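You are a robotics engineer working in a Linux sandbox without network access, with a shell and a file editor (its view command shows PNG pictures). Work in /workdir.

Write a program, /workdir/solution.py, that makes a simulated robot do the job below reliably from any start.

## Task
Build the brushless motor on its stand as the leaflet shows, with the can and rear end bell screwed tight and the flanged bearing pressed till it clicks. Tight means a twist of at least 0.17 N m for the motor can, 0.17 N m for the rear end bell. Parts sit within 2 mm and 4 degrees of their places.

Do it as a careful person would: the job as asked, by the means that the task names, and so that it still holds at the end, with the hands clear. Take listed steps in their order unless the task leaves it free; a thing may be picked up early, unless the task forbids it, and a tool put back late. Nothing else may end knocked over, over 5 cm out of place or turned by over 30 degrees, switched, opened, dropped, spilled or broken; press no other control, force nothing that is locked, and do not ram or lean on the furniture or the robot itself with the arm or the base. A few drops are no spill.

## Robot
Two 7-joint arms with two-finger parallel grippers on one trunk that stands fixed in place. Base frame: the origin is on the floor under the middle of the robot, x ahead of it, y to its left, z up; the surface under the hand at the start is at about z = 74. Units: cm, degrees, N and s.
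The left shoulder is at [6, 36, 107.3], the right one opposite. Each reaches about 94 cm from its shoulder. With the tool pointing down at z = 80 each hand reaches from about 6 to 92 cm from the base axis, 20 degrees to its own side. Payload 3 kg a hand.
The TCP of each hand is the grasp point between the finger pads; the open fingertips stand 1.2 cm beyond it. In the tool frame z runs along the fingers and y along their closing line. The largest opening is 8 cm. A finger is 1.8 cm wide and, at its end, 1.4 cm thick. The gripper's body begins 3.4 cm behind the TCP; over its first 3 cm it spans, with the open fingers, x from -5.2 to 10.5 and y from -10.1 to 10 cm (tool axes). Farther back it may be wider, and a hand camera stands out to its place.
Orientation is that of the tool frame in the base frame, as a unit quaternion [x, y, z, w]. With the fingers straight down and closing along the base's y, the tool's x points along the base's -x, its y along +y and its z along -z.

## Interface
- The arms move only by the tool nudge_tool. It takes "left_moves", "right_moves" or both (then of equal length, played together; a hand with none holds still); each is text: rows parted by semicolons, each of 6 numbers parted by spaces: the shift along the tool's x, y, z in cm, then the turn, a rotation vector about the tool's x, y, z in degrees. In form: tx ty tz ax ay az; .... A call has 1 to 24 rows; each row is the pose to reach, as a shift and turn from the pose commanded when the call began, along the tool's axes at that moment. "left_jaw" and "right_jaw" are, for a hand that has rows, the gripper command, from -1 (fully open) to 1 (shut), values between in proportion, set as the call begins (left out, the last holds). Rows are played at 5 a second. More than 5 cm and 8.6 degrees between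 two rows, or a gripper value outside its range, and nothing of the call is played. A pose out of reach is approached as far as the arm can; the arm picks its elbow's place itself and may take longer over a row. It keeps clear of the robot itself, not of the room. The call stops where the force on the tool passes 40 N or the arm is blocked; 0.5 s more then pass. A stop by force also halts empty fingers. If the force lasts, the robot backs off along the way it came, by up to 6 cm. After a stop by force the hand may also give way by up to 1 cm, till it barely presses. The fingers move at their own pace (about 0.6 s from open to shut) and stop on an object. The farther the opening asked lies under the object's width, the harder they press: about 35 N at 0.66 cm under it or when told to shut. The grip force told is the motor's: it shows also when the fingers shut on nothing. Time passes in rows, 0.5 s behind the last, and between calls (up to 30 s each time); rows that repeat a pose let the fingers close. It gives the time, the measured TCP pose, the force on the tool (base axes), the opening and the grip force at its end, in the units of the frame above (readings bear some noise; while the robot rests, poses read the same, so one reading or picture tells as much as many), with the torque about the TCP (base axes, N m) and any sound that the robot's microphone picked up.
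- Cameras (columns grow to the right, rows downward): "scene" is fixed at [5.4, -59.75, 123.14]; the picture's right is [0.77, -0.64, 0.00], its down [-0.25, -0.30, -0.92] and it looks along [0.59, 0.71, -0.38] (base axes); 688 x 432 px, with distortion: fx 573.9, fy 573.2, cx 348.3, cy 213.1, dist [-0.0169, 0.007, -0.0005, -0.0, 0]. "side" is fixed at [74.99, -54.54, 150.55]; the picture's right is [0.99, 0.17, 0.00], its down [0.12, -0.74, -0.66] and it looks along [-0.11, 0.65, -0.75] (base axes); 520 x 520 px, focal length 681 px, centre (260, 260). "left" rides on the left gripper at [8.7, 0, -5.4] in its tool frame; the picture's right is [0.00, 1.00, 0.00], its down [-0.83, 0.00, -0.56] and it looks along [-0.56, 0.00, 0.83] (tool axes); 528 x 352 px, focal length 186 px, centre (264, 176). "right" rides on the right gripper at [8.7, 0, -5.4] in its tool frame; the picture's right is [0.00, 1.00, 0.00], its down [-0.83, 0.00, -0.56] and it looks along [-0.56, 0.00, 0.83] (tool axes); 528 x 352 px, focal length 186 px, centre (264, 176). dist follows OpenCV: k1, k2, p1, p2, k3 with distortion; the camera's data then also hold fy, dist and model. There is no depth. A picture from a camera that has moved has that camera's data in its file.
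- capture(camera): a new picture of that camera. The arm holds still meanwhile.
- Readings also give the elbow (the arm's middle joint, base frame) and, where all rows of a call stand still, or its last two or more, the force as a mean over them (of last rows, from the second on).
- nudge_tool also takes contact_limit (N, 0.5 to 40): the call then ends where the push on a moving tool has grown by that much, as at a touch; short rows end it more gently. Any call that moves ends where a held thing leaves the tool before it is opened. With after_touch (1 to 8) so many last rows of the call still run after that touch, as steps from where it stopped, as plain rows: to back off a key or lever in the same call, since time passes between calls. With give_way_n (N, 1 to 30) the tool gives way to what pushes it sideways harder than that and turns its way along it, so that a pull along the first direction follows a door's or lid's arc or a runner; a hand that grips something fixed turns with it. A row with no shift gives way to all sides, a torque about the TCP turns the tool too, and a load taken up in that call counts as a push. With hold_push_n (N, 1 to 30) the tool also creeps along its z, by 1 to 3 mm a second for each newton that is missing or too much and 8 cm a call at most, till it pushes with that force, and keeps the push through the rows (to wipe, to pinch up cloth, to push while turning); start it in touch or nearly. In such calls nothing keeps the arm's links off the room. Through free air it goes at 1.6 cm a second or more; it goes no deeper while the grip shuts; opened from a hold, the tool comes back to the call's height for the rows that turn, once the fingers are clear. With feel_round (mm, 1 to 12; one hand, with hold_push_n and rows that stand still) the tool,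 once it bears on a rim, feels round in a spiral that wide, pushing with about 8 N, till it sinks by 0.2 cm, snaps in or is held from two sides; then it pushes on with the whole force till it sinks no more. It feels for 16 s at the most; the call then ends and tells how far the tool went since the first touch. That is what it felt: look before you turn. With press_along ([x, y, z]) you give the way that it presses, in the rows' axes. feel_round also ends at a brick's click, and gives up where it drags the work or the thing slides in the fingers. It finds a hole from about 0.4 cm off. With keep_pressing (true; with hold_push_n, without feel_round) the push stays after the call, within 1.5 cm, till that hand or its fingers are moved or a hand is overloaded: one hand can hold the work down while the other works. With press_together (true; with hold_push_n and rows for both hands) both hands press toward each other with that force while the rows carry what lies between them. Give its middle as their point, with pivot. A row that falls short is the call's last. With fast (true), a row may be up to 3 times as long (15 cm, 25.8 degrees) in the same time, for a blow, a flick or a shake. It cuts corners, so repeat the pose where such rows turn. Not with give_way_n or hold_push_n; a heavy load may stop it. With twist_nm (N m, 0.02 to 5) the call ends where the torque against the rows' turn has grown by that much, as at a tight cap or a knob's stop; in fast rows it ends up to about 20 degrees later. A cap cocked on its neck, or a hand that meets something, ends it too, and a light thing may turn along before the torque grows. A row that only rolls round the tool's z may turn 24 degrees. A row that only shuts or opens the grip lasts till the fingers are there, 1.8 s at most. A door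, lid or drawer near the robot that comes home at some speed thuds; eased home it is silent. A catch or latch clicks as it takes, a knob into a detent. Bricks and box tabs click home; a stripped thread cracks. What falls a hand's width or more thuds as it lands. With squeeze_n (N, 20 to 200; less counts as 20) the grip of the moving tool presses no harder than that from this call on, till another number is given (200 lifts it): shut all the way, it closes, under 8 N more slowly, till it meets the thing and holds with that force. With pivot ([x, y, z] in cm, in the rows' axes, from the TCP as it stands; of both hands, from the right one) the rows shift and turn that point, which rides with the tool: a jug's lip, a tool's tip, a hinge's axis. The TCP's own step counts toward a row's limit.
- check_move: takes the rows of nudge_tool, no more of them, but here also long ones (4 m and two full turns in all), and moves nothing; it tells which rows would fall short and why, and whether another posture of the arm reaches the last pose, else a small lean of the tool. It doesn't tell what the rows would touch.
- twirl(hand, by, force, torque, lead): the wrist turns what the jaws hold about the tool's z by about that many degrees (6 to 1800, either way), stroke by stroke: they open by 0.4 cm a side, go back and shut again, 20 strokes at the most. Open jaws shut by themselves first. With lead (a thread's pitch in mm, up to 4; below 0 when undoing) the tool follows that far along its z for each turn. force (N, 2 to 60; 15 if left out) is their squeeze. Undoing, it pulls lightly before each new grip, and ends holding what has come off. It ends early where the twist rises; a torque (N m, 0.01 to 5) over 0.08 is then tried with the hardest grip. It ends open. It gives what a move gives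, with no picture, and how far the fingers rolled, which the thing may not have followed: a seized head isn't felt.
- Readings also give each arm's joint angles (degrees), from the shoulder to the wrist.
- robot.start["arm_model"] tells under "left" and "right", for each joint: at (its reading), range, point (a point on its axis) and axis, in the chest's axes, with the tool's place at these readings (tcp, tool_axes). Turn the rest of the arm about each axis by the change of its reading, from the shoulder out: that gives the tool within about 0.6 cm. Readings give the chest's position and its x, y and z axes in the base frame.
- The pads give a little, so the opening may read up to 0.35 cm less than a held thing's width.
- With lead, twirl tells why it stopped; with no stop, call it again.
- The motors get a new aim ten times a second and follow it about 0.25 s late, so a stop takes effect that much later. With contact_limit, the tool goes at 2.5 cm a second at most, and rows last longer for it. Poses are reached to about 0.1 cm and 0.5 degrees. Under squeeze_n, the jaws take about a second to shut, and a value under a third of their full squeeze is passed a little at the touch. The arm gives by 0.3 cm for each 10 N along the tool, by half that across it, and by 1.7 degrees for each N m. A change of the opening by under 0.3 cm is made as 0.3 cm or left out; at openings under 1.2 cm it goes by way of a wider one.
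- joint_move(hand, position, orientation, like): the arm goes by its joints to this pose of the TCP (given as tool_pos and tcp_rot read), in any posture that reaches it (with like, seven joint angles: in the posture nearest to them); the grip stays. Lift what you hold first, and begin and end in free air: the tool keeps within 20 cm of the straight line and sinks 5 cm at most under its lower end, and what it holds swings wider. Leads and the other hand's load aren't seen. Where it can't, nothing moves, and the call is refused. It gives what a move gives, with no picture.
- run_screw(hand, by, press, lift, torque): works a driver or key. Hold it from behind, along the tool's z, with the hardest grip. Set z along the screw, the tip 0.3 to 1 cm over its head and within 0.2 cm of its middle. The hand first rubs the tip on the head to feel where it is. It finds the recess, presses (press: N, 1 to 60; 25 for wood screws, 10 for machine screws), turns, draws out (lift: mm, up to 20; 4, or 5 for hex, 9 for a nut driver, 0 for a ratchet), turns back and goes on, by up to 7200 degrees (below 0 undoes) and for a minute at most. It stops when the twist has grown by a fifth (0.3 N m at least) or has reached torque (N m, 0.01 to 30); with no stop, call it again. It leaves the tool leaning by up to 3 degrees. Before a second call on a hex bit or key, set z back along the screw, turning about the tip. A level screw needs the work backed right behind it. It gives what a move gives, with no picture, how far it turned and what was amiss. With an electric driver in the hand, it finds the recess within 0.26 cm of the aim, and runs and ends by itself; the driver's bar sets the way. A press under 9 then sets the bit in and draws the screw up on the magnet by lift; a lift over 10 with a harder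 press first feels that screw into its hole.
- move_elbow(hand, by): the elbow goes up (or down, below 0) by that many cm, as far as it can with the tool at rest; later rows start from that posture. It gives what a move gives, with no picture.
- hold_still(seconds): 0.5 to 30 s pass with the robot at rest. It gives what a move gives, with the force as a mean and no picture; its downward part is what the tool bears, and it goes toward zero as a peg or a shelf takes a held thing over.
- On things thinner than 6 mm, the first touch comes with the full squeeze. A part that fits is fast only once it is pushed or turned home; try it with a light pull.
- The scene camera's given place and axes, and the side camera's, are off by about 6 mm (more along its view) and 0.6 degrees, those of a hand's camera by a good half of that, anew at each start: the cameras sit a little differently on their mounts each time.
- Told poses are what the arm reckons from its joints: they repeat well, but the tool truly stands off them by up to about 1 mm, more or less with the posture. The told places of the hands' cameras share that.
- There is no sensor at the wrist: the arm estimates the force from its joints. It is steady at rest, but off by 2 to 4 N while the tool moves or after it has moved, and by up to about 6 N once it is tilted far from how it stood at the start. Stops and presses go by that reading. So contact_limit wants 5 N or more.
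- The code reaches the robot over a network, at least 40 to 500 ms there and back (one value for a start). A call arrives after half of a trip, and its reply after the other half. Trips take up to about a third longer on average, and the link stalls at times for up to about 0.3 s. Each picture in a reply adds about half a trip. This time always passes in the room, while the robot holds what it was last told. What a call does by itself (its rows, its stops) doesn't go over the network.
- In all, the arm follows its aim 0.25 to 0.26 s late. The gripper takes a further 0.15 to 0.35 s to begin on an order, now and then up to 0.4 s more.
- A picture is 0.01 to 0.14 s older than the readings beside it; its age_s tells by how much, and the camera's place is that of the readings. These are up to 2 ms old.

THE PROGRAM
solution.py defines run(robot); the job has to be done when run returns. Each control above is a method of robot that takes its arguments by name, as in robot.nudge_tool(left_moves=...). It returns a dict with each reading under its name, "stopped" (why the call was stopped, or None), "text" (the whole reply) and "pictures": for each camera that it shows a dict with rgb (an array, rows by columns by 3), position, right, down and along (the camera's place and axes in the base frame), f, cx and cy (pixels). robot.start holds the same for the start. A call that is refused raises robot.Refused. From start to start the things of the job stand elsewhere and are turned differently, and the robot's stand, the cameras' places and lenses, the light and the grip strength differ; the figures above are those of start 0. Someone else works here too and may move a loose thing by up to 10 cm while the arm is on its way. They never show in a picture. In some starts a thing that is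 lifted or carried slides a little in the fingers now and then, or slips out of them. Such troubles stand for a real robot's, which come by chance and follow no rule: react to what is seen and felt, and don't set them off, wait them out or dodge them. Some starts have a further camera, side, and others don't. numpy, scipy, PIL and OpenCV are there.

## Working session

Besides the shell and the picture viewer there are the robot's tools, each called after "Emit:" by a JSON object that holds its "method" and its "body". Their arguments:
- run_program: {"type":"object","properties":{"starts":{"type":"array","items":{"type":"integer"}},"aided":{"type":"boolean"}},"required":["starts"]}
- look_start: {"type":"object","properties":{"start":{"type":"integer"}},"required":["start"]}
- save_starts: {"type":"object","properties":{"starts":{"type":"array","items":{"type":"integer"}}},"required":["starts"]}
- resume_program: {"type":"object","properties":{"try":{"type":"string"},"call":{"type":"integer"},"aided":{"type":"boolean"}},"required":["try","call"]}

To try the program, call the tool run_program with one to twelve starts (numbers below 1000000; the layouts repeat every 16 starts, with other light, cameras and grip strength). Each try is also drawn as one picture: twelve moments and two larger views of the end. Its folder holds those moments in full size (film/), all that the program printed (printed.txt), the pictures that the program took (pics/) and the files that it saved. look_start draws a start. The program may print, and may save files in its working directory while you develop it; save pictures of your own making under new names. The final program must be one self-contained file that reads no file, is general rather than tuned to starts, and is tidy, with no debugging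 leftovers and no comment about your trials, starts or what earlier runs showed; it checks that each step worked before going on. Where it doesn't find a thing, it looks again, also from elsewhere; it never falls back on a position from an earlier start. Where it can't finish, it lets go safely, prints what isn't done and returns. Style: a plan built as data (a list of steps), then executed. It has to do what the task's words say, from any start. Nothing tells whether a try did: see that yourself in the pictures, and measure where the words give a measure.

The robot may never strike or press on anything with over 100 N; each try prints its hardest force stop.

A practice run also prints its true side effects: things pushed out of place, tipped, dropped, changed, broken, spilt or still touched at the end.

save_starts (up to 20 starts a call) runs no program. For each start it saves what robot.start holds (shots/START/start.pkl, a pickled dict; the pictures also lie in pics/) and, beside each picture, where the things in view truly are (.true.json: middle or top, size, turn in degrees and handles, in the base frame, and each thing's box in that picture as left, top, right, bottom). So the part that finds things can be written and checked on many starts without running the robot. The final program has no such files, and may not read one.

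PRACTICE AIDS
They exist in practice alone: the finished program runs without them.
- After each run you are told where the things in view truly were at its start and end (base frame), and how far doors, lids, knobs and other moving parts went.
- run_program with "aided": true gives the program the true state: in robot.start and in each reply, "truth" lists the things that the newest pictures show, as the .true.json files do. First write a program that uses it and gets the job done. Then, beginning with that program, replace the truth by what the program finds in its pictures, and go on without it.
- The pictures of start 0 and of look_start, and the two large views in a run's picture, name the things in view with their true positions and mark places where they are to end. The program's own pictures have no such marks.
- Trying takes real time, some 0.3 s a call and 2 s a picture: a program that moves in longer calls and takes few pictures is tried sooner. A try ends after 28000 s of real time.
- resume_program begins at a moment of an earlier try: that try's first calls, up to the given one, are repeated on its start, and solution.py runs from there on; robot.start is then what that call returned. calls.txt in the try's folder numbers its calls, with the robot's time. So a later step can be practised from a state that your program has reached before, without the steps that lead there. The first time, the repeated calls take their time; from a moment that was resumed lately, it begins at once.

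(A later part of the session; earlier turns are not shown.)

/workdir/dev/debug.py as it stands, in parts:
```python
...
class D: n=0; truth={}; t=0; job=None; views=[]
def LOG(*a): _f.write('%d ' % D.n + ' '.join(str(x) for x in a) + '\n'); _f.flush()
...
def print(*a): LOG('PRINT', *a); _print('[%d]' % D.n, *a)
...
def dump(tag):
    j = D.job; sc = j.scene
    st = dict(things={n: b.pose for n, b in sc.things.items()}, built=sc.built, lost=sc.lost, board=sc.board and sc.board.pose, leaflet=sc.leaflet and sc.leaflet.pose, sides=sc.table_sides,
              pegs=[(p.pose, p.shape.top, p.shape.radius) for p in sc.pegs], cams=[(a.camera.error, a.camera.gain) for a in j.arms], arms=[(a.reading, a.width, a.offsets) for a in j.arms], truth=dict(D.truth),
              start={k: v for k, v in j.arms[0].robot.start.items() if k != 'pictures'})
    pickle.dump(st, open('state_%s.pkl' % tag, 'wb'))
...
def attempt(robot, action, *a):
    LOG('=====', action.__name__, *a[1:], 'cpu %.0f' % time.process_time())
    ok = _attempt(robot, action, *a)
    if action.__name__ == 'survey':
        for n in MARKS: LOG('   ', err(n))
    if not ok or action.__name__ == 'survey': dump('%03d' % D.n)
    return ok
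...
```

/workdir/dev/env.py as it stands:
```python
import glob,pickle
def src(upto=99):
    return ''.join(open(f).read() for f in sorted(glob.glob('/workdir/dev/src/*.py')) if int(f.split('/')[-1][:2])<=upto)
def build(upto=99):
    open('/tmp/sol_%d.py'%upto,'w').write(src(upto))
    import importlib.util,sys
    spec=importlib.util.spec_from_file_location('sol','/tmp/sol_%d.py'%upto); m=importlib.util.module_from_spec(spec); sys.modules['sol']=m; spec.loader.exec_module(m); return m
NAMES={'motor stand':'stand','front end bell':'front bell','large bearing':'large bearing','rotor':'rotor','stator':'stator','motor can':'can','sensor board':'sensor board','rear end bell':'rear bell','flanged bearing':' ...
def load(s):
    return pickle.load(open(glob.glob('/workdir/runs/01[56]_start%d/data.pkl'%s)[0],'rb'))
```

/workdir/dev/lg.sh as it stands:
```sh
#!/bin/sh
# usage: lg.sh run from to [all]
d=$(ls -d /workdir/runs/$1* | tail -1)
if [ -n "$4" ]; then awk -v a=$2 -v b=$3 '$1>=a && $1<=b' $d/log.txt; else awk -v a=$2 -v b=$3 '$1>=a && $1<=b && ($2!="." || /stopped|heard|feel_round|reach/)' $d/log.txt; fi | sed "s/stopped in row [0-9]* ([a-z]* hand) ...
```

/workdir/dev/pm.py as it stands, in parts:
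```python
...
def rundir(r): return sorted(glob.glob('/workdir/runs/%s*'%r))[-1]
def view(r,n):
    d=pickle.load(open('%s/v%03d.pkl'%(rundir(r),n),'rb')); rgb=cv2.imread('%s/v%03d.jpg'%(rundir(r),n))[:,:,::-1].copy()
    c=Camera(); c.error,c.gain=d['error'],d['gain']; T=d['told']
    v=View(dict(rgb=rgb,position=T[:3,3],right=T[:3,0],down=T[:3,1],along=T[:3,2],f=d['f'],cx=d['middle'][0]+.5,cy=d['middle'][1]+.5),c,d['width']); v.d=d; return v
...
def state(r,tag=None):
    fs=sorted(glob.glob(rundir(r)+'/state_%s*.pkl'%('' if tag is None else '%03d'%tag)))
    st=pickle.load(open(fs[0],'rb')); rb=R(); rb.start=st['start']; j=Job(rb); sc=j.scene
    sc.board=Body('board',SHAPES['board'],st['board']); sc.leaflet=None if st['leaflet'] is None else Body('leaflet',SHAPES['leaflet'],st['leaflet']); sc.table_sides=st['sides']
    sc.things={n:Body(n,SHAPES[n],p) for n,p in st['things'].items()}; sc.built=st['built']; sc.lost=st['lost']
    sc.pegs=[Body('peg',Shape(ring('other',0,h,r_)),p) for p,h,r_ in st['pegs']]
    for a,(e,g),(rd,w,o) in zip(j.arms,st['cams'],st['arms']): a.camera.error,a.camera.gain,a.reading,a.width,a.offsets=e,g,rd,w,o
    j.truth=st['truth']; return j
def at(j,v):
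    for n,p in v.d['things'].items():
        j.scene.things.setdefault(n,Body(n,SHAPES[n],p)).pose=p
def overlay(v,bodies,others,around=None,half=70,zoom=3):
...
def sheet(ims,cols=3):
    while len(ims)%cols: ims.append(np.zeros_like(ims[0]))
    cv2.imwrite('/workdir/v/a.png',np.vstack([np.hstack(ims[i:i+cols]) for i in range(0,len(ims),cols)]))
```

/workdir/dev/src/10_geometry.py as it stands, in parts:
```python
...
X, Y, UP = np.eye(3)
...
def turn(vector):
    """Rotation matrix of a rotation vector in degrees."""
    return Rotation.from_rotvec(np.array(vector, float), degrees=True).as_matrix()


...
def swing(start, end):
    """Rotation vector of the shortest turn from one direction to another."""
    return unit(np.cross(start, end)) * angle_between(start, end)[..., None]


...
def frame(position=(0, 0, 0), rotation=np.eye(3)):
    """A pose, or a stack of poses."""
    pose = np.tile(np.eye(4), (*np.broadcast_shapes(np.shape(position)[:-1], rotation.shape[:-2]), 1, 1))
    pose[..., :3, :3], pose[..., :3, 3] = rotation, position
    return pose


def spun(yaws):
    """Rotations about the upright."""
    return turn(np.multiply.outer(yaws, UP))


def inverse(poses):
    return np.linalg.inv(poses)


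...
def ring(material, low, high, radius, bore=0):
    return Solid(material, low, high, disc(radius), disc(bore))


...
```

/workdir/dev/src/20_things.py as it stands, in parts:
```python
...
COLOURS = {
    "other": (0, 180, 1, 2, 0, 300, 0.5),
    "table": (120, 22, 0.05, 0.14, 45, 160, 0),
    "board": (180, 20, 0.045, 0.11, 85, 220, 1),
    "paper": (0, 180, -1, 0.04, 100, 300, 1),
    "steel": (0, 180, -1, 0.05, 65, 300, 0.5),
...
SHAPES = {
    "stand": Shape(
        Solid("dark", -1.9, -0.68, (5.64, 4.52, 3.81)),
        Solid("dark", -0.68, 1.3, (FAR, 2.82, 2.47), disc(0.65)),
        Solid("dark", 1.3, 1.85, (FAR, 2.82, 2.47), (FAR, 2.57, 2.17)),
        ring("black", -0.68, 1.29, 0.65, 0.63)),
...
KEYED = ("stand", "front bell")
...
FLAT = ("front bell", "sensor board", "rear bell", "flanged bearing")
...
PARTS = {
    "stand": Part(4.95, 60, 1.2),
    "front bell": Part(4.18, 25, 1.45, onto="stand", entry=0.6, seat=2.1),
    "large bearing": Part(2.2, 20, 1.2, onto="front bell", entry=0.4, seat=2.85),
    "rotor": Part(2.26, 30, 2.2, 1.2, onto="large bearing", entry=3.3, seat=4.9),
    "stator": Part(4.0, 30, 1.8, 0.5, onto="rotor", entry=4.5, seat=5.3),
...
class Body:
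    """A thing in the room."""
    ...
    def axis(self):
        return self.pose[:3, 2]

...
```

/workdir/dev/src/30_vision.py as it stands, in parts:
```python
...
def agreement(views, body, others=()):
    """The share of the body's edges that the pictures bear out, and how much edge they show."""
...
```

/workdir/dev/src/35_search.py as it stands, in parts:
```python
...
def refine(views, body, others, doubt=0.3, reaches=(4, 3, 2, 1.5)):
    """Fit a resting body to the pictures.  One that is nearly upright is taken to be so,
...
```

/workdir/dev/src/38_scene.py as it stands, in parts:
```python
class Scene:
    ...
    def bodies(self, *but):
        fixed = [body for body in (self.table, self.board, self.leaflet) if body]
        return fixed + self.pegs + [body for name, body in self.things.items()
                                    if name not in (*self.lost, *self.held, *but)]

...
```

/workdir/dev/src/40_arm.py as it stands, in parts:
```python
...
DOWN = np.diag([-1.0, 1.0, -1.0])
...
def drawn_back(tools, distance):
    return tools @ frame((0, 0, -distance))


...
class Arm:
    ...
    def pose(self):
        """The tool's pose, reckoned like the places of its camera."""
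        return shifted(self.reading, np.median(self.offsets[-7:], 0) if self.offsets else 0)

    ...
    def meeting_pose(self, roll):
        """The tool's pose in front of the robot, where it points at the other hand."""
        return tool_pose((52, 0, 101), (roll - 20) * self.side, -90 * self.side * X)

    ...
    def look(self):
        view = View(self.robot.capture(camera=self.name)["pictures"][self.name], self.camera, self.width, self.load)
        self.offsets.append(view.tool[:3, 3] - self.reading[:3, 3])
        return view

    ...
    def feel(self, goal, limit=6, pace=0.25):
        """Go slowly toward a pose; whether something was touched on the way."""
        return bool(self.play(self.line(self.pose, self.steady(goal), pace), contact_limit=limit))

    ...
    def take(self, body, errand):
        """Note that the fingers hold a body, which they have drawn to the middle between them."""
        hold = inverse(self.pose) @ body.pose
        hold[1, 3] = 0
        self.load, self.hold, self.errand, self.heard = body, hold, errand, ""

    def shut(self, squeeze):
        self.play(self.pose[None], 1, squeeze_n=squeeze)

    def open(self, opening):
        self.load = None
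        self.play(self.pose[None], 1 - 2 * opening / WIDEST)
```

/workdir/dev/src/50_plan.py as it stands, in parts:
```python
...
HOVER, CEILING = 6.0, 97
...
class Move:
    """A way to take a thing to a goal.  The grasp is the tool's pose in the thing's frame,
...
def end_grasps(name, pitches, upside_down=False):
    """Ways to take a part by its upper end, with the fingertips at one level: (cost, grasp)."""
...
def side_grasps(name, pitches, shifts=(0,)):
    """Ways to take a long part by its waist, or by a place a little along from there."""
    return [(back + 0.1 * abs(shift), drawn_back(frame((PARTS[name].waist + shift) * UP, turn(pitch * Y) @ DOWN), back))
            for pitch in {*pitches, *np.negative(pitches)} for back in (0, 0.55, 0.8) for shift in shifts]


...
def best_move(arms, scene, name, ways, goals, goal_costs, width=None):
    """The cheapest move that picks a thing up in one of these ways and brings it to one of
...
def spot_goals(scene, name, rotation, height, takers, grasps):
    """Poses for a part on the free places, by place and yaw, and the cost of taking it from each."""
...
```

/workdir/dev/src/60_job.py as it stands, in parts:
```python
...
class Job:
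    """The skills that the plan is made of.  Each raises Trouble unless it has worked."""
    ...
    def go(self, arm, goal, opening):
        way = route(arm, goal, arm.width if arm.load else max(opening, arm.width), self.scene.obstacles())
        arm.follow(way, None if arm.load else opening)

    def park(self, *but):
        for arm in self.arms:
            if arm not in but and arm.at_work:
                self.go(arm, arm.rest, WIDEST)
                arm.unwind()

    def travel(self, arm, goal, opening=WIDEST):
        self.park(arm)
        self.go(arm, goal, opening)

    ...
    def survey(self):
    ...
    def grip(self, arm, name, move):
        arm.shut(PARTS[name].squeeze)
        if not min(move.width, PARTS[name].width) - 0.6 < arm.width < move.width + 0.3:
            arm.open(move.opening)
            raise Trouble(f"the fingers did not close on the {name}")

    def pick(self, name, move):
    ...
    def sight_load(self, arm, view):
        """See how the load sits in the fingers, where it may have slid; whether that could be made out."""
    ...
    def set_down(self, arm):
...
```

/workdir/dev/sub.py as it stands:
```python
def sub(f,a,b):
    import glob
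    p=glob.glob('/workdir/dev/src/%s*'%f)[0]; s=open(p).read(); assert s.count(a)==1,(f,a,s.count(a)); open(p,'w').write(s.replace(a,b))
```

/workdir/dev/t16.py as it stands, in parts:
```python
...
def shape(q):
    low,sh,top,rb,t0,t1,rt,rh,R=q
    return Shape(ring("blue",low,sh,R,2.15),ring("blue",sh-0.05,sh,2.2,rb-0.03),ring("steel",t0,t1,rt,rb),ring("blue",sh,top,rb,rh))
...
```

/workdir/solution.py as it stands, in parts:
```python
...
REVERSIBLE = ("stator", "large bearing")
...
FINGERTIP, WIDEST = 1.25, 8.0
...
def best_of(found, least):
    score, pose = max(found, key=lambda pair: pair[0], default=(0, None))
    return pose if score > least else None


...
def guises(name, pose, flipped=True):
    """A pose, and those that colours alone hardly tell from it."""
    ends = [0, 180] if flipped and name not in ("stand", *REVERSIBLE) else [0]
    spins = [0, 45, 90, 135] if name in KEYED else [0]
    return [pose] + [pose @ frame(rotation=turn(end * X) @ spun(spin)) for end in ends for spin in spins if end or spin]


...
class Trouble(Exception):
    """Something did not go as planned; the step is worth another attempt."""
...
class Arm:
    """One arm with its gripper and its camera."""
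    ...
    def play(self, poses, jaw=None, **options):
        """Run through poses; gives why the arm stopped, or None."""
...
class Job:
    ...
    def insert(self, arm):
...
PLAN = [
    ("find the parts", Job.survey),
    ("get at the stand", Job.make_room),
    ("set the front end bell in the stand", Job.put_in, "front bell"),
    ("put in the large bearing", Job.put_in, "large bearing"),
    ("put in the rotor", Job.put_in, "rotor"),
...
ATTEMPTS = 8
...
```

```bash
cd /workdir/dev && cat > p.py <<'E'
from sub import sub
sub('50','''def side_grasps(name, pitches, shifts=(0,)):
    """Ways to take a long part by its waist, or by a place a little along from there."""
    return [(back + 0.1 * abs(shift), drawn_back(frame((PARTS[name].waist + shift) * UP, turn(pitch * Y) @ DOWN), back))
            for pitch in {*pitches, *np.negative(pitches)} for back in (0, 0.55, 0.8) for shift in shifts]
''','''def side_grasps(name, pitches, heights=None):
    """Ways to take a long part by its waist, or at other heights along its axis."""
    waist = PARTS[name].waist
    return [(back + 0.1 * abs(height - waist), drawn_back(frame(height * UP, turn(pitch * Y) @ DOWN), back))
            for pitch in {*pitches, *np.negative(pitches)} for back in (0, 0.55, 0.8) for height in heights or [waist]]
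''')
sub('50','''        reach = min(shape.top, 3) - 0.8
        ways = side_grasps(name, range(45, 136, 15), [0, -1.2] if name == "rotor" else np.array([-reach, 0, reach]) - part.waist)
        moves.append(best_move(arms, scene, name, ways, goals, costs))
''','''        for width, heights in LONG[name].items():
            moves.append(best_move(arms, scene, name, side_grasps(name, range(45, 136, 15), heights), goals, costs, width))
''')
sub('20','''LONG = ("can", "stator", "rotor")
''','')
sub('20','''
# The board's pegs''','''
# The parts that can lie on their sides: their widths, and the heights at which each width can be held.
LONG = {"can": {5.0: (-2.2, 0, 2.2)}, "stator": {4.0: (-1.5, 0, 1.5)}, "rotor": {2.26: (0, 1.2), 0.76: (-4, -2.6, 4.6)}}

# The board's pegs''')
E
python p.py; cat exp.py x1.py; cat > x2.py <<'E'
def flip(job, name):
    sc=job.scene; body=sc.things[name]
    goals=body.pose@frame(rotation=spun(np.arange(0,360,180 if name in KEYED else 10)))
    move=best_move(job.arms,sc,name,end_grasps(name,(0,15)),goals,np.zeros(len(goals)))
    giver, taker = sorted(job.arms, key=lambda arm: arm is not move.arm)
    job.pick(name,move)
    job.travel(giver, giver.meeting_pose(0)); job.sight_load(giver, giver.look())
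    crosswise = taker.meeting_pose(90)[:3, :3]
    tool = frame(body.centre - 0.8 * body.axis, turn(swing(crosswise[:, 2], body.axis)) @ crosswise)
    grasp=inverse(body.pose)@tool
    goals,costs=spot_goals(sc,name,turn(180*X),SHAPES[name].top,[taker],[drawn_back(grasp,.6)])
    goal=goals.reshape(-1,4,4)[costs.argmin()]
    errand=Move(0,taker,frame(),grasp,2*SHAPES[name].radius,goal,origin=goal)
    job.go(taker, drawn_back(tool, HOVER), errand.opening); taker.look()
    taker.feel(drawn_back(tool,2.5),limit=8,pace=.5); taker.look()
    taker.feel(tool,limit=8,pace=.5); taker.look()
    taker.shut(20); LOG('taker width',taker.width)
    giver.open(giver.errand.opening); taker.take(body,errand); giver.move(drawn_back(giver.pose,HOVER),1.5)
    try: job.set_down(taker)
    except Trouble as t: print(t)
    sc.lost.discard(name); body.pose=goal; taker.look()
def _run(robot):
    job=Job(robot); job.survey(); dump('%03d'%D.n)
    for n in FLAT:
        LOG('===== FLIP',n); flip(job,n)
    job.park(); dump('%03d'%D.n); LOG('PARKED')
E
python exp.py x2.py
```

```text
import sys; sys.path.insert(0,'/workdir/dev')
from env import src
s=src()+open('/workdir/dev/debug.py').read()+open(sys.argv[1]).read()
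compile(s,'solution.py','exec'); open('/workdir/solution.py','w').write(s)

def run(robot):
    robot=Proxy(robot); job=Job(robot); job.survey(); sc=job.scene; n='sensor board'
    m=spot_move(job.arms,sc,n); print(m.arm.name,m.goal[:3,3],m.grasp[:3,3])
    m.grasp=frame(0.85*UP,DOWN); job.pick(n,m); arm=m.arm; body=sc.things[n]
    try: job.set_down(arm)
    except Trouble as t: print(t); job.let_go(arm); job.sight(arm,n)
    for width,opening,pitch in ((4,5.8,0),(4,5.8,0),(4,5.8,15),(2.26,3.2,0),(2.26,3.2,15),(4,5.8,30)):
      try:
        body.pose=frame(body.centre,arm.pose[:3,:3]@DOWN.T); body.pose=uprighted(body.pose)
        g=frame((0.4-FINGERTIP+1.25)*UP*0+0.2*UP,turn(pitch*Y)@DOWN)@frame((0.7*np.sign(pitch),0,-FINGERTIP))
        job.approach(arm,n,g,opening)
        t=arm.feel(shifted(arm.pose,-1.0*UP)); z=arm.pose[2,3]-body.centre[2]
        arm.shut(20); w=arm.width
        arm.move(shifted(arm.pose,3*UP),1); arm.look()
        print(width,pitch,'touch',t,'z %.2f'%z,'w',w,arm.width,D.truth[n]['centre'],D.truth[n].get('tilt'))
        arm.feel(shifted(arm.pose,-3.3*UP)); arm.open(opening); arm.move(drawn_back(arm.pose,6)); job.sight(arm,n)
      except Trouble as t: print(t)
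```

Emit:
{"method": "run_program", "body": {"starts": [0], "aided": true}}

```text
start 0: the program ran to its end; ended at 359 s after 172 calls; force stops 0; side effects: none; picture: runs/032_start0/film.png
truly, at the start (base frame, cm): motor stand middle [48.2, -5.6, 76.7], turned 50.0 degrees; front end bell middle [60.2, 5.3, 75.6], turned 7.0 degrees; large bearing middle [66.7, 21.6, 75.7], turned -88.0 degrees; rotor middle [57.5, 13.8, 79.8], turned -88.0 degrees; stator middle [67.4, 3.9, 77.2], turned -51.0 degrees; sensor board middle [67.7, -12.4, 75.9], turned -88.0 degrees; motor can middle [78.6, -16.0, 76.5], turned 14.0 degrees; rear end bell middle [74.8, 16.0, 75.4], turned 122.0 degrees; flanged bearing middle [58.2, -12.6, 75.7], turned -88.0 degrees; blue parts board middle [59.7, 4.4, 75.6], turned -88.0 degrees; motor leaflet middle [91.6, -6.0, 87.3], turned -94.0 degrees
truly, at the end (base frame, cm): motor stand middle [48.2, -5.6, 76.7], turned 50.0 degrees; front end bell middle [62.0, -4.0, 75.6], turned 61.0 degrees; large bearing middle [66.7, 21.6, 75.7], turned -88.0 degrees; rotor middle [57.5, 13.8, 79.8], turned -88.0 degrees; stator middle [67.4, 3.9, 77.2], turned -51.0 degrees; sensor board middle [65.4, 13.2, 75.0], turned -38.0 degrees; motor can middle [78.6, -16.0, 76.5], turned 14.0 degrees; rear end bell middle [49.7, 8.3, 75.7], turned -40.0 degrees; flanged bearing middle [57.7, 4.5, 75.1], turned -97.0 degrees
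```

```bash
cd /workdir/dev && W=200 sh lg.sh 032 24 172 | grep -v "^[0-9]* sight True.*tilt 0.0" | cut -c1-190; ls ../runs/032*/v*.jpg | sed 's/.*v//; s/.jpg//' | tr '\n' ' '
```

```text
40 seek: lost set()
40 ===== FLIP front bell
40 PICK front bell right pitch 0 lean 0 to [60.22 5.24 75.58] False
51 load front bell est [ 52.03 1.45 100.86] tilt 89.8 ERR [-0.07 -0.15 -0.04] tt 90 hold [ 0.02 -0.05 1.45] [0.98/173]
58 taker width 4.94
65 load front bell est [62.11 -4.17 77.96] tilt 178.1 ERR [ 0.01 -0.17 0.06] tt 180 hold [0.05 0.01 0.83] [0.93/127]
67 . l rows 7 {cl: 6} [61.86, -4.02, 76.52] f [-2.9, 0.3, -0.3] mz 0.08 w 4.94  TOUCH; 
70 sight True front bell est [61.94 -4.18 75.62] tilt 180.0 ERR [-0.06 -0.18 0.02] tt 180 [0.80/134]
71 ===== FLIP sensor board
71 PICK sensor board right pitch 0 lean 0 to [ 67.73 -12.46 76. ] False
87 load sensor board est [ 52.03 0.94 100.97] tilt 90.6 ERR [ 0.13 0.04 -0.03] tt 90 hold [-0.07 -0.04 0.87] [0.74/387]
94 taker width 3.86
101 load sensor board est [65.34 12.93 78.34] tilt 179.3 ERR [ 0.04 -0.17 0.04] tt 179 hold [-0.01 -0.01 0.85] [0.78/155]
103 . l rows 11 {cl: 6} [65.49, 13.11, 76.09] f [-2.1, -1.0, -0.9] mz 0.1 w 3.86  TOUCH; 
106 sight True sensor board est [65.46 12.98 75.05] tilt 180.0 ERR [ 0.06 -0.22 0.05] tt 180 [0.90/198]
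107 ===== FLIP rear bell
107 PICK rear bell left pitch 15 lean 2 to [74.84 15.85 75.45] False
109 sight True rear bell est [74.72 15.79 75.57] tilt 12.5 ERR [-0.08 -0.21 0.17] tt 12 [1.00/107]
111 sight True rear bell est [74.72 15.81 75.6 ] tilt 12.6 ERR [-0.08 -0.19 0.2 ] tt 12 [0.99/105]
113 sight True rear bell est [74.73 15.81 75.56] tilt 11.9 ERR [-0.07 -0.19 0.16] tt 12 [0.96/105]
119 load rear bell est [ 51.53 -0.79 100.78] tilt 84.5 ERR [-0.07 -0.09 -0.02] tt 85 hold [0.39 0.04 0.82] [0.96/73]
127 taker width 4.96
133 load rear bell est [49.54 8.39 78.23] tilt 179.7 ERR [-0.06 -0.01 0.03] tt 180 hold [-0. 0.01 0.74] [1.00/81]
135 . r rows 7 {cl: 6} [49.71, 8.33, 76.56] f [0.0, 1.5, 1.2] mz -0.05 w 4.96  TOUCH; 
138 sight True rear bell est [49.68 8.32 75.68] tilt 180.0 ERR [-0.02 0.02 -0.02] tt 180 [1.00/96]
139 ===== FLIP flanged bearing
139 PICK flanged bearing right pitch 0 lean 0 to [ 58.21 -12.72 75.68] False
150 load flanged bearing est [ 52.05 1.22 100.95] tilt 89.3 ERR [ 0.05 -0.08 -0.05] tt 90 hold [-0.02 -0.06 1.2 ] [0.58/230]
157 taker width 1.83
164 load flanged bearing est [57.74 4.16 78.15] tilt 178.5 ERR [ 0.04 -0.24 0.05] tt 178 hold [-0. -0.03 0.79] [0.58/283]
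166 . l rows 9 {cl: 6} [57.74, 4.44, 76.09] f [-1.4, -0.3, -1.8] mz 0.05 w 1.78  TOUCH; 
169 sight True flanged bearing est [57.76 4.35 75.15] tilt 180.0 ERR [ 0.06 -0.15 0.05] tt 180 [0.63/249]
172 PARKED
004 007 009 011 014 018 020 023 026 029 031 035 038 040 042 044 046 051 053 055 057 065 070 071 075 077 079 087 089 091 093 101 106 107 109 111 113 119 122 124 126 133 138 139 141 143 145 150 152 154 156 164 169 170 
```

```bash
cd /workdir/dev && cat > t20.py <<'E'
from pm import *
j=state('032',172); ims=[]
for n,name in ((55,'front bell'),(91,'sensor board'),(124,'rear bell'),(154,'flanged bearing'),(70,'front bell'),(106,'sensor board'),(138,'rear bell'),(169,'flanged bearing')):
    v=view('032',n); at(j,v); b=j.scene.things[name]
    ims.append(overlay(v,[],[],b.centre,half=60 if name!='flanged bearing' else 30,zoom=3 if name!='flanged bearing' else 6))
sheet(ims,4)
E
python t20.py
```

```text
(no output)
```

View /workdir/v/a.png

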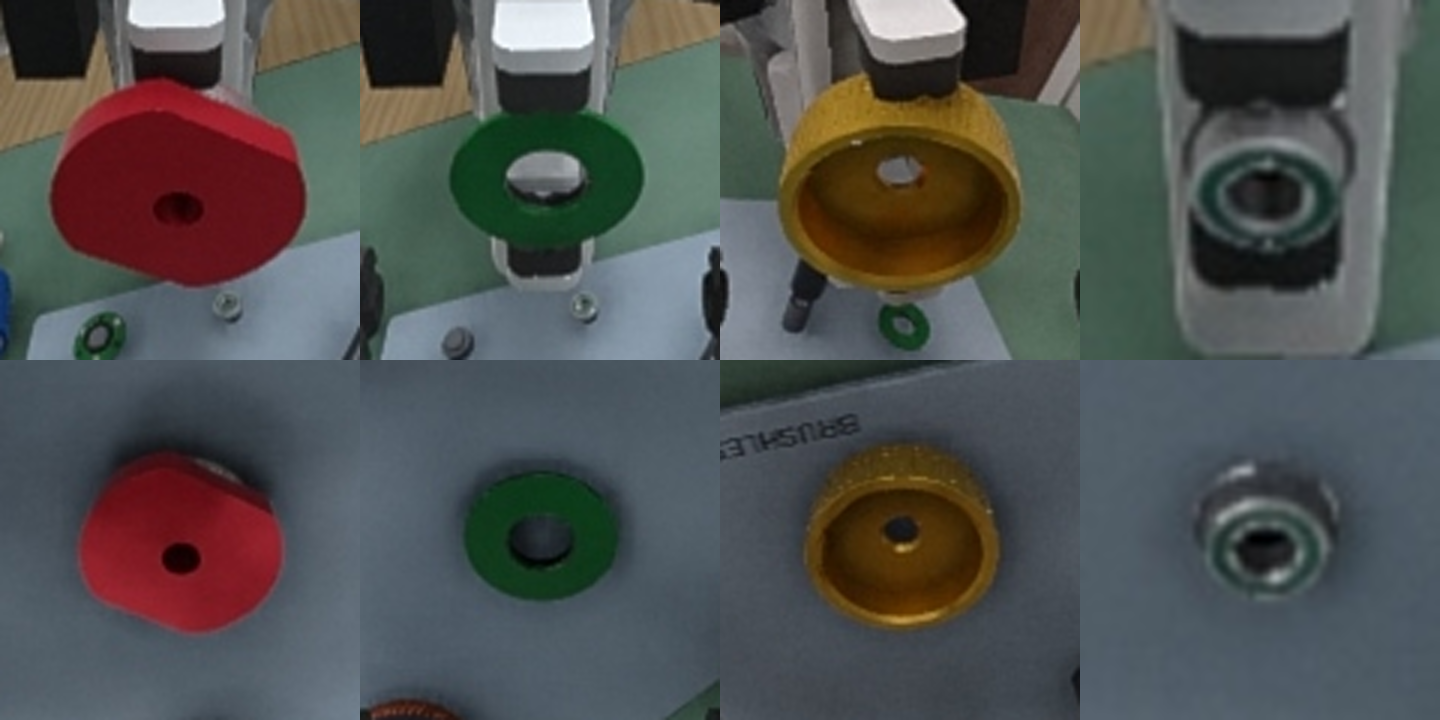

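```bash
cd /workdir/dev && cat > p.py <<'E'
from sub import sub
sub('20','''        ring("gold", -0.87, 0.61, 2.48, 0.45),
''','''        ring("gold", -0.87, 0.35, 2.48, 2.1), ring("shaded gold", -0.85, 0.35, 2.1, 2.09),
        ring("shaded gold", 0.33, 0.35, 2.09, 0.45),
        ring("gold", 0.35, 0.61, 2.48, 0.45),
''')
sub('20','''    "blue": (187,''','''    "shaded gold": (16, 16, 0.12, 1, 15, 260, None),
    "blue": (187,''')
sub('30','''    tones = [COLOURS''','''    if {first, second} == {"gold", "shaded gold"}:
        return np.full(3, 0.25 if first == "gold" else -0.25)
    tones = [COLOURS''')
E
python p.py; cat > t21.py <<'E'
from pm import *
import re
def trial(views,sc,name,pose):
    out=[]
    for P in (pose,pose@frame(rotation=turn(180*X))):
        b=Body(name,SHAPES[name],P); o=sc.bodies(name); refine(views,b,o,doubt=.2,reaches=(6,4,2,1.5)); s,l=agreement(views,b,o); out.append((s,l))
    return out
def scan(r):
    j=state(r); sc=j.scene; L=open(rundir(r)+'/log.txt').read().splitlines(); res={}; step=''
    for l in L:
        if '=====' in l: step=l
        m=re.match(r'(\d+) sight True (front bell|sensor board|rear bell|flanged bearing) est',l)
        if m and ('put_in' in step or 'FLIP' in step):
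            n,name=int(m[1]),m[2]; v=view(r,n); at(j,v); sc.lost=set(); b=sc.things[name]
            k=(name,b.axis[2]<0)
            if k in res and not k[1]: continue
            (s0,l0),(s1,l1)=trial([v],sc,name,b.pose); res[k]=1
            print(r[-8:],n,name[:5],'DOWN' if k[1] else 'up  ','true %.2f/%3.0f wrong %.2f/%3.0f'%(s0,l0,s1,l1),'dshare %.2f dscore %.0f'%(s0-s1,l0*(2*s0-1)-l1*(2*s1-1)))
if __name__=='__main__':
    for r in sys.argv[1:]: scan(r)
E
python t21.py 032 029_start16 029_start17 029_start18 029_start19 029_start20 029_start22 029_start23 029_start24 | sort -k3,4 | cut -c1-100
```

```text
032 169 flang DOWN true 0.42/250 wrong 0.41/258 dshare 0.00 dscore 3
032 141 flang up   true 0.43/222 wrong 0.43/224 dshare 0.00 dscore 1
_start16 415 flang up   true 0.29/228 wrong 0.31/223 dshare -0.01 dscore -8
_start17 387 flang up   true 0.64/223 wrong 0.62/230 dshare 0.02 dscore 9
_start18 361 flang up   true 0.73/228 wrong 0.67/229 dshare 0.06 dscore 27
_start19 301 flang up   true 0.52/219 wrong 0.50/214 dshare 0.02 dscore 8
_start20 345 flang up   true 0.53/203 wrong 0.53/205 dshare 0.00 dscore 2
_start22 462 flang up   true 0.49/229 wrong 0.48/231 dshare 0.01 dscore 4
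_start23 434 flang up   true 0.45/217 wrong 0.45/218 dshare 0.01 dscore 4
_start24 329 flang up   true 0.42/227 wrong 0.41/224 dshare 0.00 dscore 1
032 70 front DOWN true 0.77/133 wrong 0.24/335 dshare 0.53 dscore 244
032 42 front up   true 0.81/279 wrong 0.48/124 dshare 0.33 dscore 178
_start16 25 front up   true 0.74/278 wrong 0.79/ 81 dshare -0.05 dscore 86
_start17 28 front up   true 0.78/251 wrong 0.52/116 dshare 0.26 dscore 137
_start18 25 front up   true 0.93/220 wrong 0.96/111 dshare -0.03 dscore 87
_start19 26 front up   true 0.72/276 wrong 0.57/116 dshare 0.15 dscore 106
_start20 26 front up   true 0.90/199 wrong 0.62/ 84 dshare 0.29 dscore 141
_start22 26 front up   true 0.75/281 wrong 0.65/118 dshare 0.10 dscore 105
_start23 44 front up   true 0.79/256 wrong 0.53/111 dshare 0.27 dscore 144
_start24 26 front up   true 0.70/370 wrong 0.91/122 dshare -0.21 dscore 45
032 138 rear  DOWN true 0.83/403 wrong 0.46/131 dshare 0.36 dscore 273
032 109 rear  up   true 0.96/142 wrong 0.30/396 dshare 0.67 dscore 292
_start16 321 rear  up   true 0.98/153 wrong 0.23/405 dshare 0.76 dscore 370
_start17 271 rear  up   true 0.89/161 wrong 0.28/404 dshare 0.62 dscore 308
_start18 247 rear  up   true 0.99/153 wrong 0.31/417 dshare 0.68 dscore 311
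_start19 232 rear  up   true 1.00/186 wrong 0.44/396 dshare 0.56 dscore 230
_start20 253 rear  up   true 1.00/157 wrong 0.30/393 dshare 0.70 dscore 314
_start22 381 rear  up   true 0.85/160 wrong 0.25/403 dshare 0.60 dscore 316
_start23 332 rear  up   true 0.96/158 wrong 0.27/403 dshare 0.69 dscore 329
_start24 242 rear  up   true 0.93/162 wrong 0.28/411 dshare 0.65 dscore 317
032 106 senso DOWN true 0.84/198 wrong 0.40/387 dshare 0.44 dscore 213
032 75 senso up   true 0.73/426 wrong 0.53/197 dshare 0.20 dscore 188
_start16 297 senso up   true 0.67/420 wrong 0.45/198 dshare 0.22 dscore 162
_start17 249 senso up   true 0.68/424 wrong 0.55/213 dshare 0.13 dscore 132
_start18 201 senso up   true 0.72/425 wrong 0.57/198 dshare 0.14 dscore 156
_start19 212 senso up   true 0.68/424 wrong 0.58/215 dshare 0.11 dscore 123
_start20 231 senso up   true 0.51/416 wrong 0.43/200 dshare 0.08 dscore 38
_start22 359 senso up   true 0.61/418 wrong 0.47/201 dshare 0.14 dscore 105
_start23 314 senso up   true 0.52/422 wrong 0.37/200 dshare 0.14 dscore 64
_start24 223 senso up   true 0.65/425 wrong 0.43/198 dshare 0.22 dscore 156
```

```bash
cd /workdir/runs && for d in 02[5-9]* 03*; do [ -f $d/log.txt ] && awk '/PICK flanged/{f=1} f&&/squeeze_n/{match($0,/ w [0-9.]+/); printf "%s ", substr($0,RSTART+3,RLENGTH-3); f=0}' $d/log.txt; done; echo; cd ../dev; W=150 sh lg.sh 032 146 168 all | grep " \. "
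```

```text
1.81 1.81 1.79 1.82 1.81 1.8 1.79 1.82 1.81 1.8 1.78 1.82 1.79 1.8 1.81 1.8 1.78 
146 . r rows 1 {squeeze_n: 20, right_jaw: 1} [58.26, -12.7, 76.98] f [-0.7, 1.7, 0.6] mz 0.06 w 1.78  
147 . r rows 4 {} [58.21, -12.69, 79.55] f [-1.4, 1.6, -0.8] mz 0.02 w 1.78  
148 . r rows 15 {} [55.61, -7.24, 98.76] f [-1.8, 0.6, -1.9] mz 0.08 w 1.78  
149 . r rows 14 {} [52.07, 0.02, 101.02] f [-0.7, 0.7, -3.5] mz 0.16 w 1.78  
151 . l rows 24 {left_jaw: np.float64(0.07)} [51.9, 8.17, 100.85] f [-4.1, 3.7, -0.9] mz 0.44 w 3.67  
153 . l rows 8 {cl: 8} [51.94, 4.71, 100.98] f [-2.8, 4.2, -1.2] mz 0.41 w 3.67  
155 . l rows 6 {cl: 8} [51.99, 2.04, 100.95] f [-3.6, 3.7, -1.1] mz 0.52 w 3.67  
157 . l rows 1 {squeeze_n: 20, left_jaw: 1} [52.0, 2.05, 100.94] f [-3.2, 4.1, -1.0] mz 0.5 w 1.83  
158 . r rows 1 {right_jaw: 0.07} [52.06, 0.01, 101.02] f [-1.4, 1.4, -2.5] mz 0.12 w 3.7  
159 . r rows 5 {} [52.09, -6.0, 101.04] f [-1.2, 2.6, -3.1] mz 0.26 w 3.7  
160 . r rows 17 {right_jaw: -1.0} [40.12, -40.0, 104.1] f [0.0, 2.1, -0.5] mz 0.12 w 8.0  
161 . joint_move [40.07, -39.98, 104.03] [-2, -35, -4, 157, -3, 59, -4] None
162 . l rows 19 {} [55.78, 3.6, 98.42] f [-3.0, -0.6, -2.4] mz 0.22 w 1.78  
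163 . l rows 19 {} [57.73, 4.29, 78.97] f [-1.4, -1.6, -1.0] mz 0.07 w 1.78  
165 . l rows 3 {} [57.72, 4.41, 77.57] f [-2.5, -0.6, -2.4] mz 0.17 w 1.78  
166 . l rows 9 {cl: 6} [57.74, 4.44, 76.09] f [-1.4, -0.3, -1.8] mz 0.05 w 1.78  TOUCH; 
167 . l rows 1 {left_jaw: np.float64(0.07)} [57.74, 4.44, 76.08] f [-1.7, 0.1, -0.8] mz 0.1 w 3.7  
168 . l rows 6 {} [57.58, 4.57, 82.06] f [-0.1, 0.3, -3.8] mz -0.01 w 3.7  
```

```bash
cd /workdir/dev && cat > p.py <<'E'
from sub import sub
sub('38','''        for guise in guises(name, body.pose, flipped=name in LONG):
''','''        for guise in guises(name, body.pose):
''')
sub('38','''                found.append((agreement(views, trial, others)[0] - handicap, trial.pose))
        if found:
            body.pose = best_of(found, -1)
''','''                share, length = agreement(views, trial, others)
                found.append(((share - handicap - 0.4) * (length if name in FLAT else 1), trial.pose))
        if found:
            body.pose = best_of(found, -np.inf)
''')
sub('35','''def guises(name, pose, flipped=True):
    """A pose, and those that colours alone hardly tell from it."""
    ends = [0, 180] if flipped and name not in ("stand", *REVERSIBLE) else [0]
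''','''def guises(name, pose):
    """A pose, and those that its edges tell from it better than its colours do."""
    ends = [0] if name in ("stand", "flanged bearing", *REVERSIBLE) else [0, 180]
''')
sub('60','''        self.grip(arm, name, move)
        arm.take(''','''        self.grip(arm, name, move)
        if name == "flanged bearing" and body.axis[2] > 0 and arm.width < part.width - 0.25:
            arm.open(move.opening)
            body.pose = body.pose @ frame(rotation=turn(180 * X))
            raise Trouble(f"the fingers feel no flange, so the {name} lies upside down")
        arm.take(''')
E
python p.py; cat >> debug.py <<'E'

DROP = 0
_follow = Arm.follow
D.dropped = set()
def follow(arm, poses, opening=None):
    if DROP and arm.load and arm.load.name not in D.dropped and arm.load.name != 'stand' and len(poses) > 5:
        if not hasattr(D, 'rng'): D.rng = np.random.default_rng(int(arm.robot.start['pictures']['left']['rgb'].sum()))
        D.dropped.add(arm.load.name)
        if D.rng.random() < DROP:
            k = D.rng.integers(0, len(poses) - 2); name = arm.load.name
            if k: arm.play(poses[:k])
            load, arm.load = arm.load, None
            arm.play(poses[k:k + 3], 1 - 2 * min(arm.width + 0.5, 8) / WIDEST); arm.play(arm.pose[None], 1)
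            arm.load = load; load.pose = arm.pose @ arm.hold; arm.heard += 'left the tool'
            LOG('INJECTED', name, load.centre); raise Trouble(f"the {name} slipped out of the fingers (injected)")
    _follow(arm, poses, opening)
Arm.follow = follow
E
cat > mk.py <<'E'
import sys; sys.path.insert(0,'/workdir/dev')
from env import src
s=src()
if 'final' not in sys.argv:
    s+=open('/workdir/dev/debug.py').read()
    if len(sys.argv)>1: s=s.replace('DROP = 0\n','DROP = %s\n'%sys.argv[1])
compile(s,'solution.py','exec'); open('/workdir/solution.py','w').write(s); print(len(s.splitlines()),'lines')
E
cat > x3.py <<'E'
def _run(robot):
    job=Job(robot)
    for number, (_, skill, *arguments) in enumerate(PLAN):
        for _ in range(ATTEMPTS):
            if attempt(robot, skill, job, *arguments): break
            attempt(robot, job.recover)
        else: print('FAILED'); return
    print('built')
E
python mk.py
```

```text
1988 lines
```

Emit:
{"method": "resume_program", "body": {"try": "032_start0", "call": 172, "aided": true}}

```text
start 0: the program ran to its end; ended at 1409 s after 560 calls; force stops 2, the hardest at 40 N; side effects: none; picture: runs/033_start0/film.png
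truly, at the start (base frame, cm): motor stand middle [48.2, -5.6, 76.7], turned 50.0 degrees; front end bell middle [60.2, 5.3, 75.6], turned 7.0 degrees; large bearing middle [66.7, 21.6, 75.7], turned -88.0 degrees; rotor middle [57.5, 13.8, 79.8], turned -88.0 degrees; stator middle [67.4, 3.9, 77.2], turned -51.0 degrees; sensor board middle [67.7, -12.4, 75.9], turned -88.0 degrees; motor can middle [78.6, -16.0, 76.5], turned 14.0 degrees; rear end bell middle [74.8, 16.0, 75.4], turned 122.0 degrees; flanged bearing middle [58.2, -12.6, 75.7], turned -88.0 degrees; blue parts board middle [59.7, 4.4, 75.6], turned -88.0 degrees; motor leaflet middle [91.6, -6.0, 87.3], turned -94.0 degrees
truly, at the end (base frame, cm): motor stand middle [48.3, -5.6, 76.7], turned 49.0 degrees; front end bell middle [48.2, -5.7, 78.8], turned 47.0 degrees; large bearing middle [48.2, -5.6, 79.5], turned -94.0 degrees; rotor middle [48.2, -5.6, 81.6], turned -90.0 degrees; stator middle [48.2, -5.6, 82.0], turned -55.0 degrees; sensor board middle [48.3, -5.6, 85.5], turned -2.0 degrees; motor can middle [48.2, -5.7, 82.1], turned 12.0 degrees; rear end bell middle [48.2, -5.7, 85.5], turned -112.0 degrees; flanged bearing middle [48.2, -5.7, 86.5], turned 147.0 degrees
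[311] Trouble: the fingers did not close on the sensor board
[324] Trouble: the fingers did not close on the sensor board
[381] Trouble: the rear bell lies otherwise than it seemed to
[494] Trouble: the fingers feel no flange, so the flanged bearing lies upside down
[560] The motor is built.
```

```bash
cd /workdir/dev && grep -n "stopped" ../runs/033*/log.txt | grep -v "TOUCH\|torque" | cut -c1-330; W=180 sh lg.sh 033 296 330 all
```

```text
342:310   . l rows 1 {'squeeze_n': 20, 'left_jaw': 1} [65.49, 13.14, 76.08] f [-3.1, 1.3, -0.6] mz 0.17 w 4.37 t 904.8 J [15, 43, 6, 105, -8, 33, 10] stops so far: 1, the hardest at 40 N | stopped in row 1 (left hand): the force on the tool passed its limit at 40 N (the readings are from after the stop); the commanded pose is no
359:323   . l rows 1 {'squeeze_n': 20, 'left_jaw': 1} [65.46, 13.17, 76.1] f [-2.7, 1.3, -2.1] mz 0.1 w 4.45 t 925.5 J [-9, 49, 32, 103, -39, 39, -131] stops so far: 2, the hardest at 40 N | stopped in row 1 (left hand): the force on the tool passed its limit at 40 N (the readings are from after the stop); the commanded pose is 
296 . r rows 24 {twist_nm: 0.24} [48.32, -5.59, 84.19] f [0.0, 1.7, 0.0] mz -0.01 w 4.94  the torque grew by the amount asked; the commanded pose is now the measured one
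297 . r rows 1 {} [48.31, -5.58, 84.19] f [1.1, 1.3, -0.6] mz 0.34 w 4.94  
298 . r rows 1 {} [48.31, -5.58, 84.19] f [1.1, 1.2, -0.8] mz 0.36 w 4.94  
299 . r rows 1 {right_jaw: -0.7} [48.31, -5.58, 84.19] f [1.1, 1.5, -0.8] mz 0.12 w 6.83  
300 . r rows 3 {} [48.31, -5.6, 90.22] f [0.6, 1.7, -1.2] mz -0.14 w 6.83  
300 ===== put_in sensor board cpu 69
300 PICK sensor board left pitch 180 lean 0 to [65.47 13.06 75.06] False
301 . r rows 18 {right_jaw: -1.0} [40.06, -40.0, 104.05] f [-0.3, 3.0, -1.1] mz 0.09 w 8.0  
302 . joint_move [40.01, -39.92, 103.99] [-3, -35, -4, 157, -2, 58, -5] None
303 . l rows 20 {left_jaw: np.float64(-0.45)} [65.53, 13.31, 82.16] f [-2.6, 1.4, -2.4] mz 0.18 w 5.8  
304 sight True sensor board est [65.51 13.01 75.05] tilt 180.0 ERR [ 0.11 -0.19 0.05] tt 180 [0.98/198]
305 . l rows 6 {cl: 8} [65.46, 13.12, 79.15] f [-2.2, 1.6, -1.2] mz 0.27 w 5.8  
306 sight True sensor board est [65.5 13.01 75.07] tilt 180.0 ERR [ 0.1 -0.19 0.07] tt 180 [0.87/193]
307 . l rows 6 {cl: 8} [65.51, 13.16, 76.22] f [-2.7, 0.9, -0.8] mz 0.27 w 5.8  
308 sight True sensor board est [65.5 13. 75.07] tilt 180.0 ERR [ 0.1 -0.2 0.07] tt 180 [0.81/184]
309 . l rows 2 {cl: 6} [65.52, 13.19, 76.07] f [-3.2, 1.8, 1.1] mz 0.19 w 5.8  
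310 . l rows 1 {squeeze_n: 20, left_jaw: 1} [65.49, 13.14, 76.08] f [-3.1, 1.3, -0.6] mz 0.17 w 4.37  stops so far: 1, the hardest at 40 N | the force on the tool passed its limit 
311 . l rows 1 {left_jaw: np.float64(-0.45)} [65.49, 13.14, 76.08] f [-2.1, 0.6, -1.9] mz 0.1 w 5.75  stops so far: 1, the hardest at 40 N
311 PRINT Trouble: the fingers did not close on the sensor board
311 ===== recover cpu 72
312 . l rows 1 {left_jaw: -0.74} [65.48, 13.11, 76.09] f [-2.0, 0.5, -2.4] mz 0.05 w 6.95  stops so far: 1, the hardest at 40 N
313 . l rows 5 {} [65.58, 13.12, 82.06] f [-0.4, -0.7, -3.1] mz 0.02 w 6.95  stops so far: 1, the hardest at 40 N
313 ===== put_in sensor board cpu 72
313 PICK sensor board left pitch 180 lean 0 to [65.5 13. 75.07] False
314 . l rows 13 {left_jaw: np.float64(-0.45)} [65.5, 13.13, 82.17] f [0.7, 0.9, -1.9] mz 0.04 w 5.96  stops so far: 1, the hardest at 40 N
315 . l rows 12 {left_jaw: np.float64(-0.45)} [65.43, 13.17, 82.25] f [-1.2, -0.1, -4.1] mz 0.04 w 5.96  stops so far: 1, the hardest at 40 N
316 sight True sensor board est [65.46 13.02 75.06] tilt 180.0 ERR [ 0.06 -0.18 0.06] tt 180 [0.86/197]
317 . l rows 7 {cl: 8} [65.5, 13.04, 79.23] f [-0.1, 1.1, 0.6] mz 0.05 w 5.96  stops so far: 1, the hardest at 40 N
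318 sight True sensor board est [65.49 13.01 75.09] tilt 180.0 ERR [ 0.09 -0.19 0.09] tt 180 [0.71/192]
319 . l rows 6 {cl: 8} [65.53, 13.24, 76.26] f [-0.2, 1.3, -1.3] mz 0.11 w 5.96  stops so far: 1, the hardest at 40 N
320 sight True sensor board est [65.5 13.01 75.11] tilt 180.0 ERR [ 0.1 -0.19 0.11] tt 180 [0.59/184]
321 . l rows 2 {} [65.46, 13.15, 76.25] f [-0.5, 2.1, -1.4] mz 0.17 w 5.96  stops so far: 1, the hardest at 40 N
322 . l rows 2 {cl: 6} [65.49, 13.11, 76.09] f [0.3, 2.0, 1.1] mz 0.21 w 5.96  stops so far: 1, the hardest at 40 N
323 . l rows 1 {squeeze_n: 20, left_jaw: 1} [65.46, 13.17, 76.1] f [-2.7, 1.3, -2.1] mz 0.1 w 4.45  stops so far: 2, the hardest at 40 N | the force on the tool passed its limit at
324 . l rows 1 {left_jaw: np.float64(-0.45)} [65.48, 13.25, 76.08] f [-2.2, 1.2, -2.1] mz 0.11 w 5.75  stops so far: 2, the hardest at 40 N
324 PRINT Trouble: the fingers did not close on the sensor board
324 ===== recover cpu 76
325 . l rows 1 {left_jaw: -0.74} [65.48, 13.25, 76.08] f [-2.1, 1.4, -2.0] mz 0.13 w 6.95  stops so far: 2, the hardest at 40 N
326 . l rows 5 {} [65.48, 13.17, 82.09] f [-0.8, 1.4, -2.8] mz 0.12 w 6.95  stops so far: 2, the hardest at 40 N
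326 ===== put_in sensor board cpu 76
326 PICK sensor board left pitch 180 lean 0 to [65.5 13.01 75.11] False
327 . l rows 18 {left_jaw: np.float64(-0.45)} [65.53, 13.23, 82.22] f [-1.2, 1.0, -2.6] mz 0.15 w 5.96  stops so far: 2, the hardest at 40 N
328 . l rows 17 {left_jaw: np.float64(-0.45)} [65.43, 13.12, 82.25] f [-1.4, 0.9, -3.1] mz 0.02 w 5.96  stops so far: 2, the hardest at 40 N
329 sight True sensor board est [65.46 13.05 75.05] tilt 180.0 ERR [ 0.06 -0.15 0.05] tt 180 [0.92/198]
330 . l rows 7 {cl: 8} [65.48, 13.21, 79.25] f [-1.4, 0.2, -1.4] mz 0.18 w 5.96  stops so far: 2, the hardest at 40 N
```

```bash
cd /workdir/dev && cat > p.py <<'E'
from sub import sub
sub('60','        if part.dip:\n','        if part.dip and body.axis[2] > 0:\n')
E
python p.py; python mk.py 0.5
```

```text
1988 lines
```

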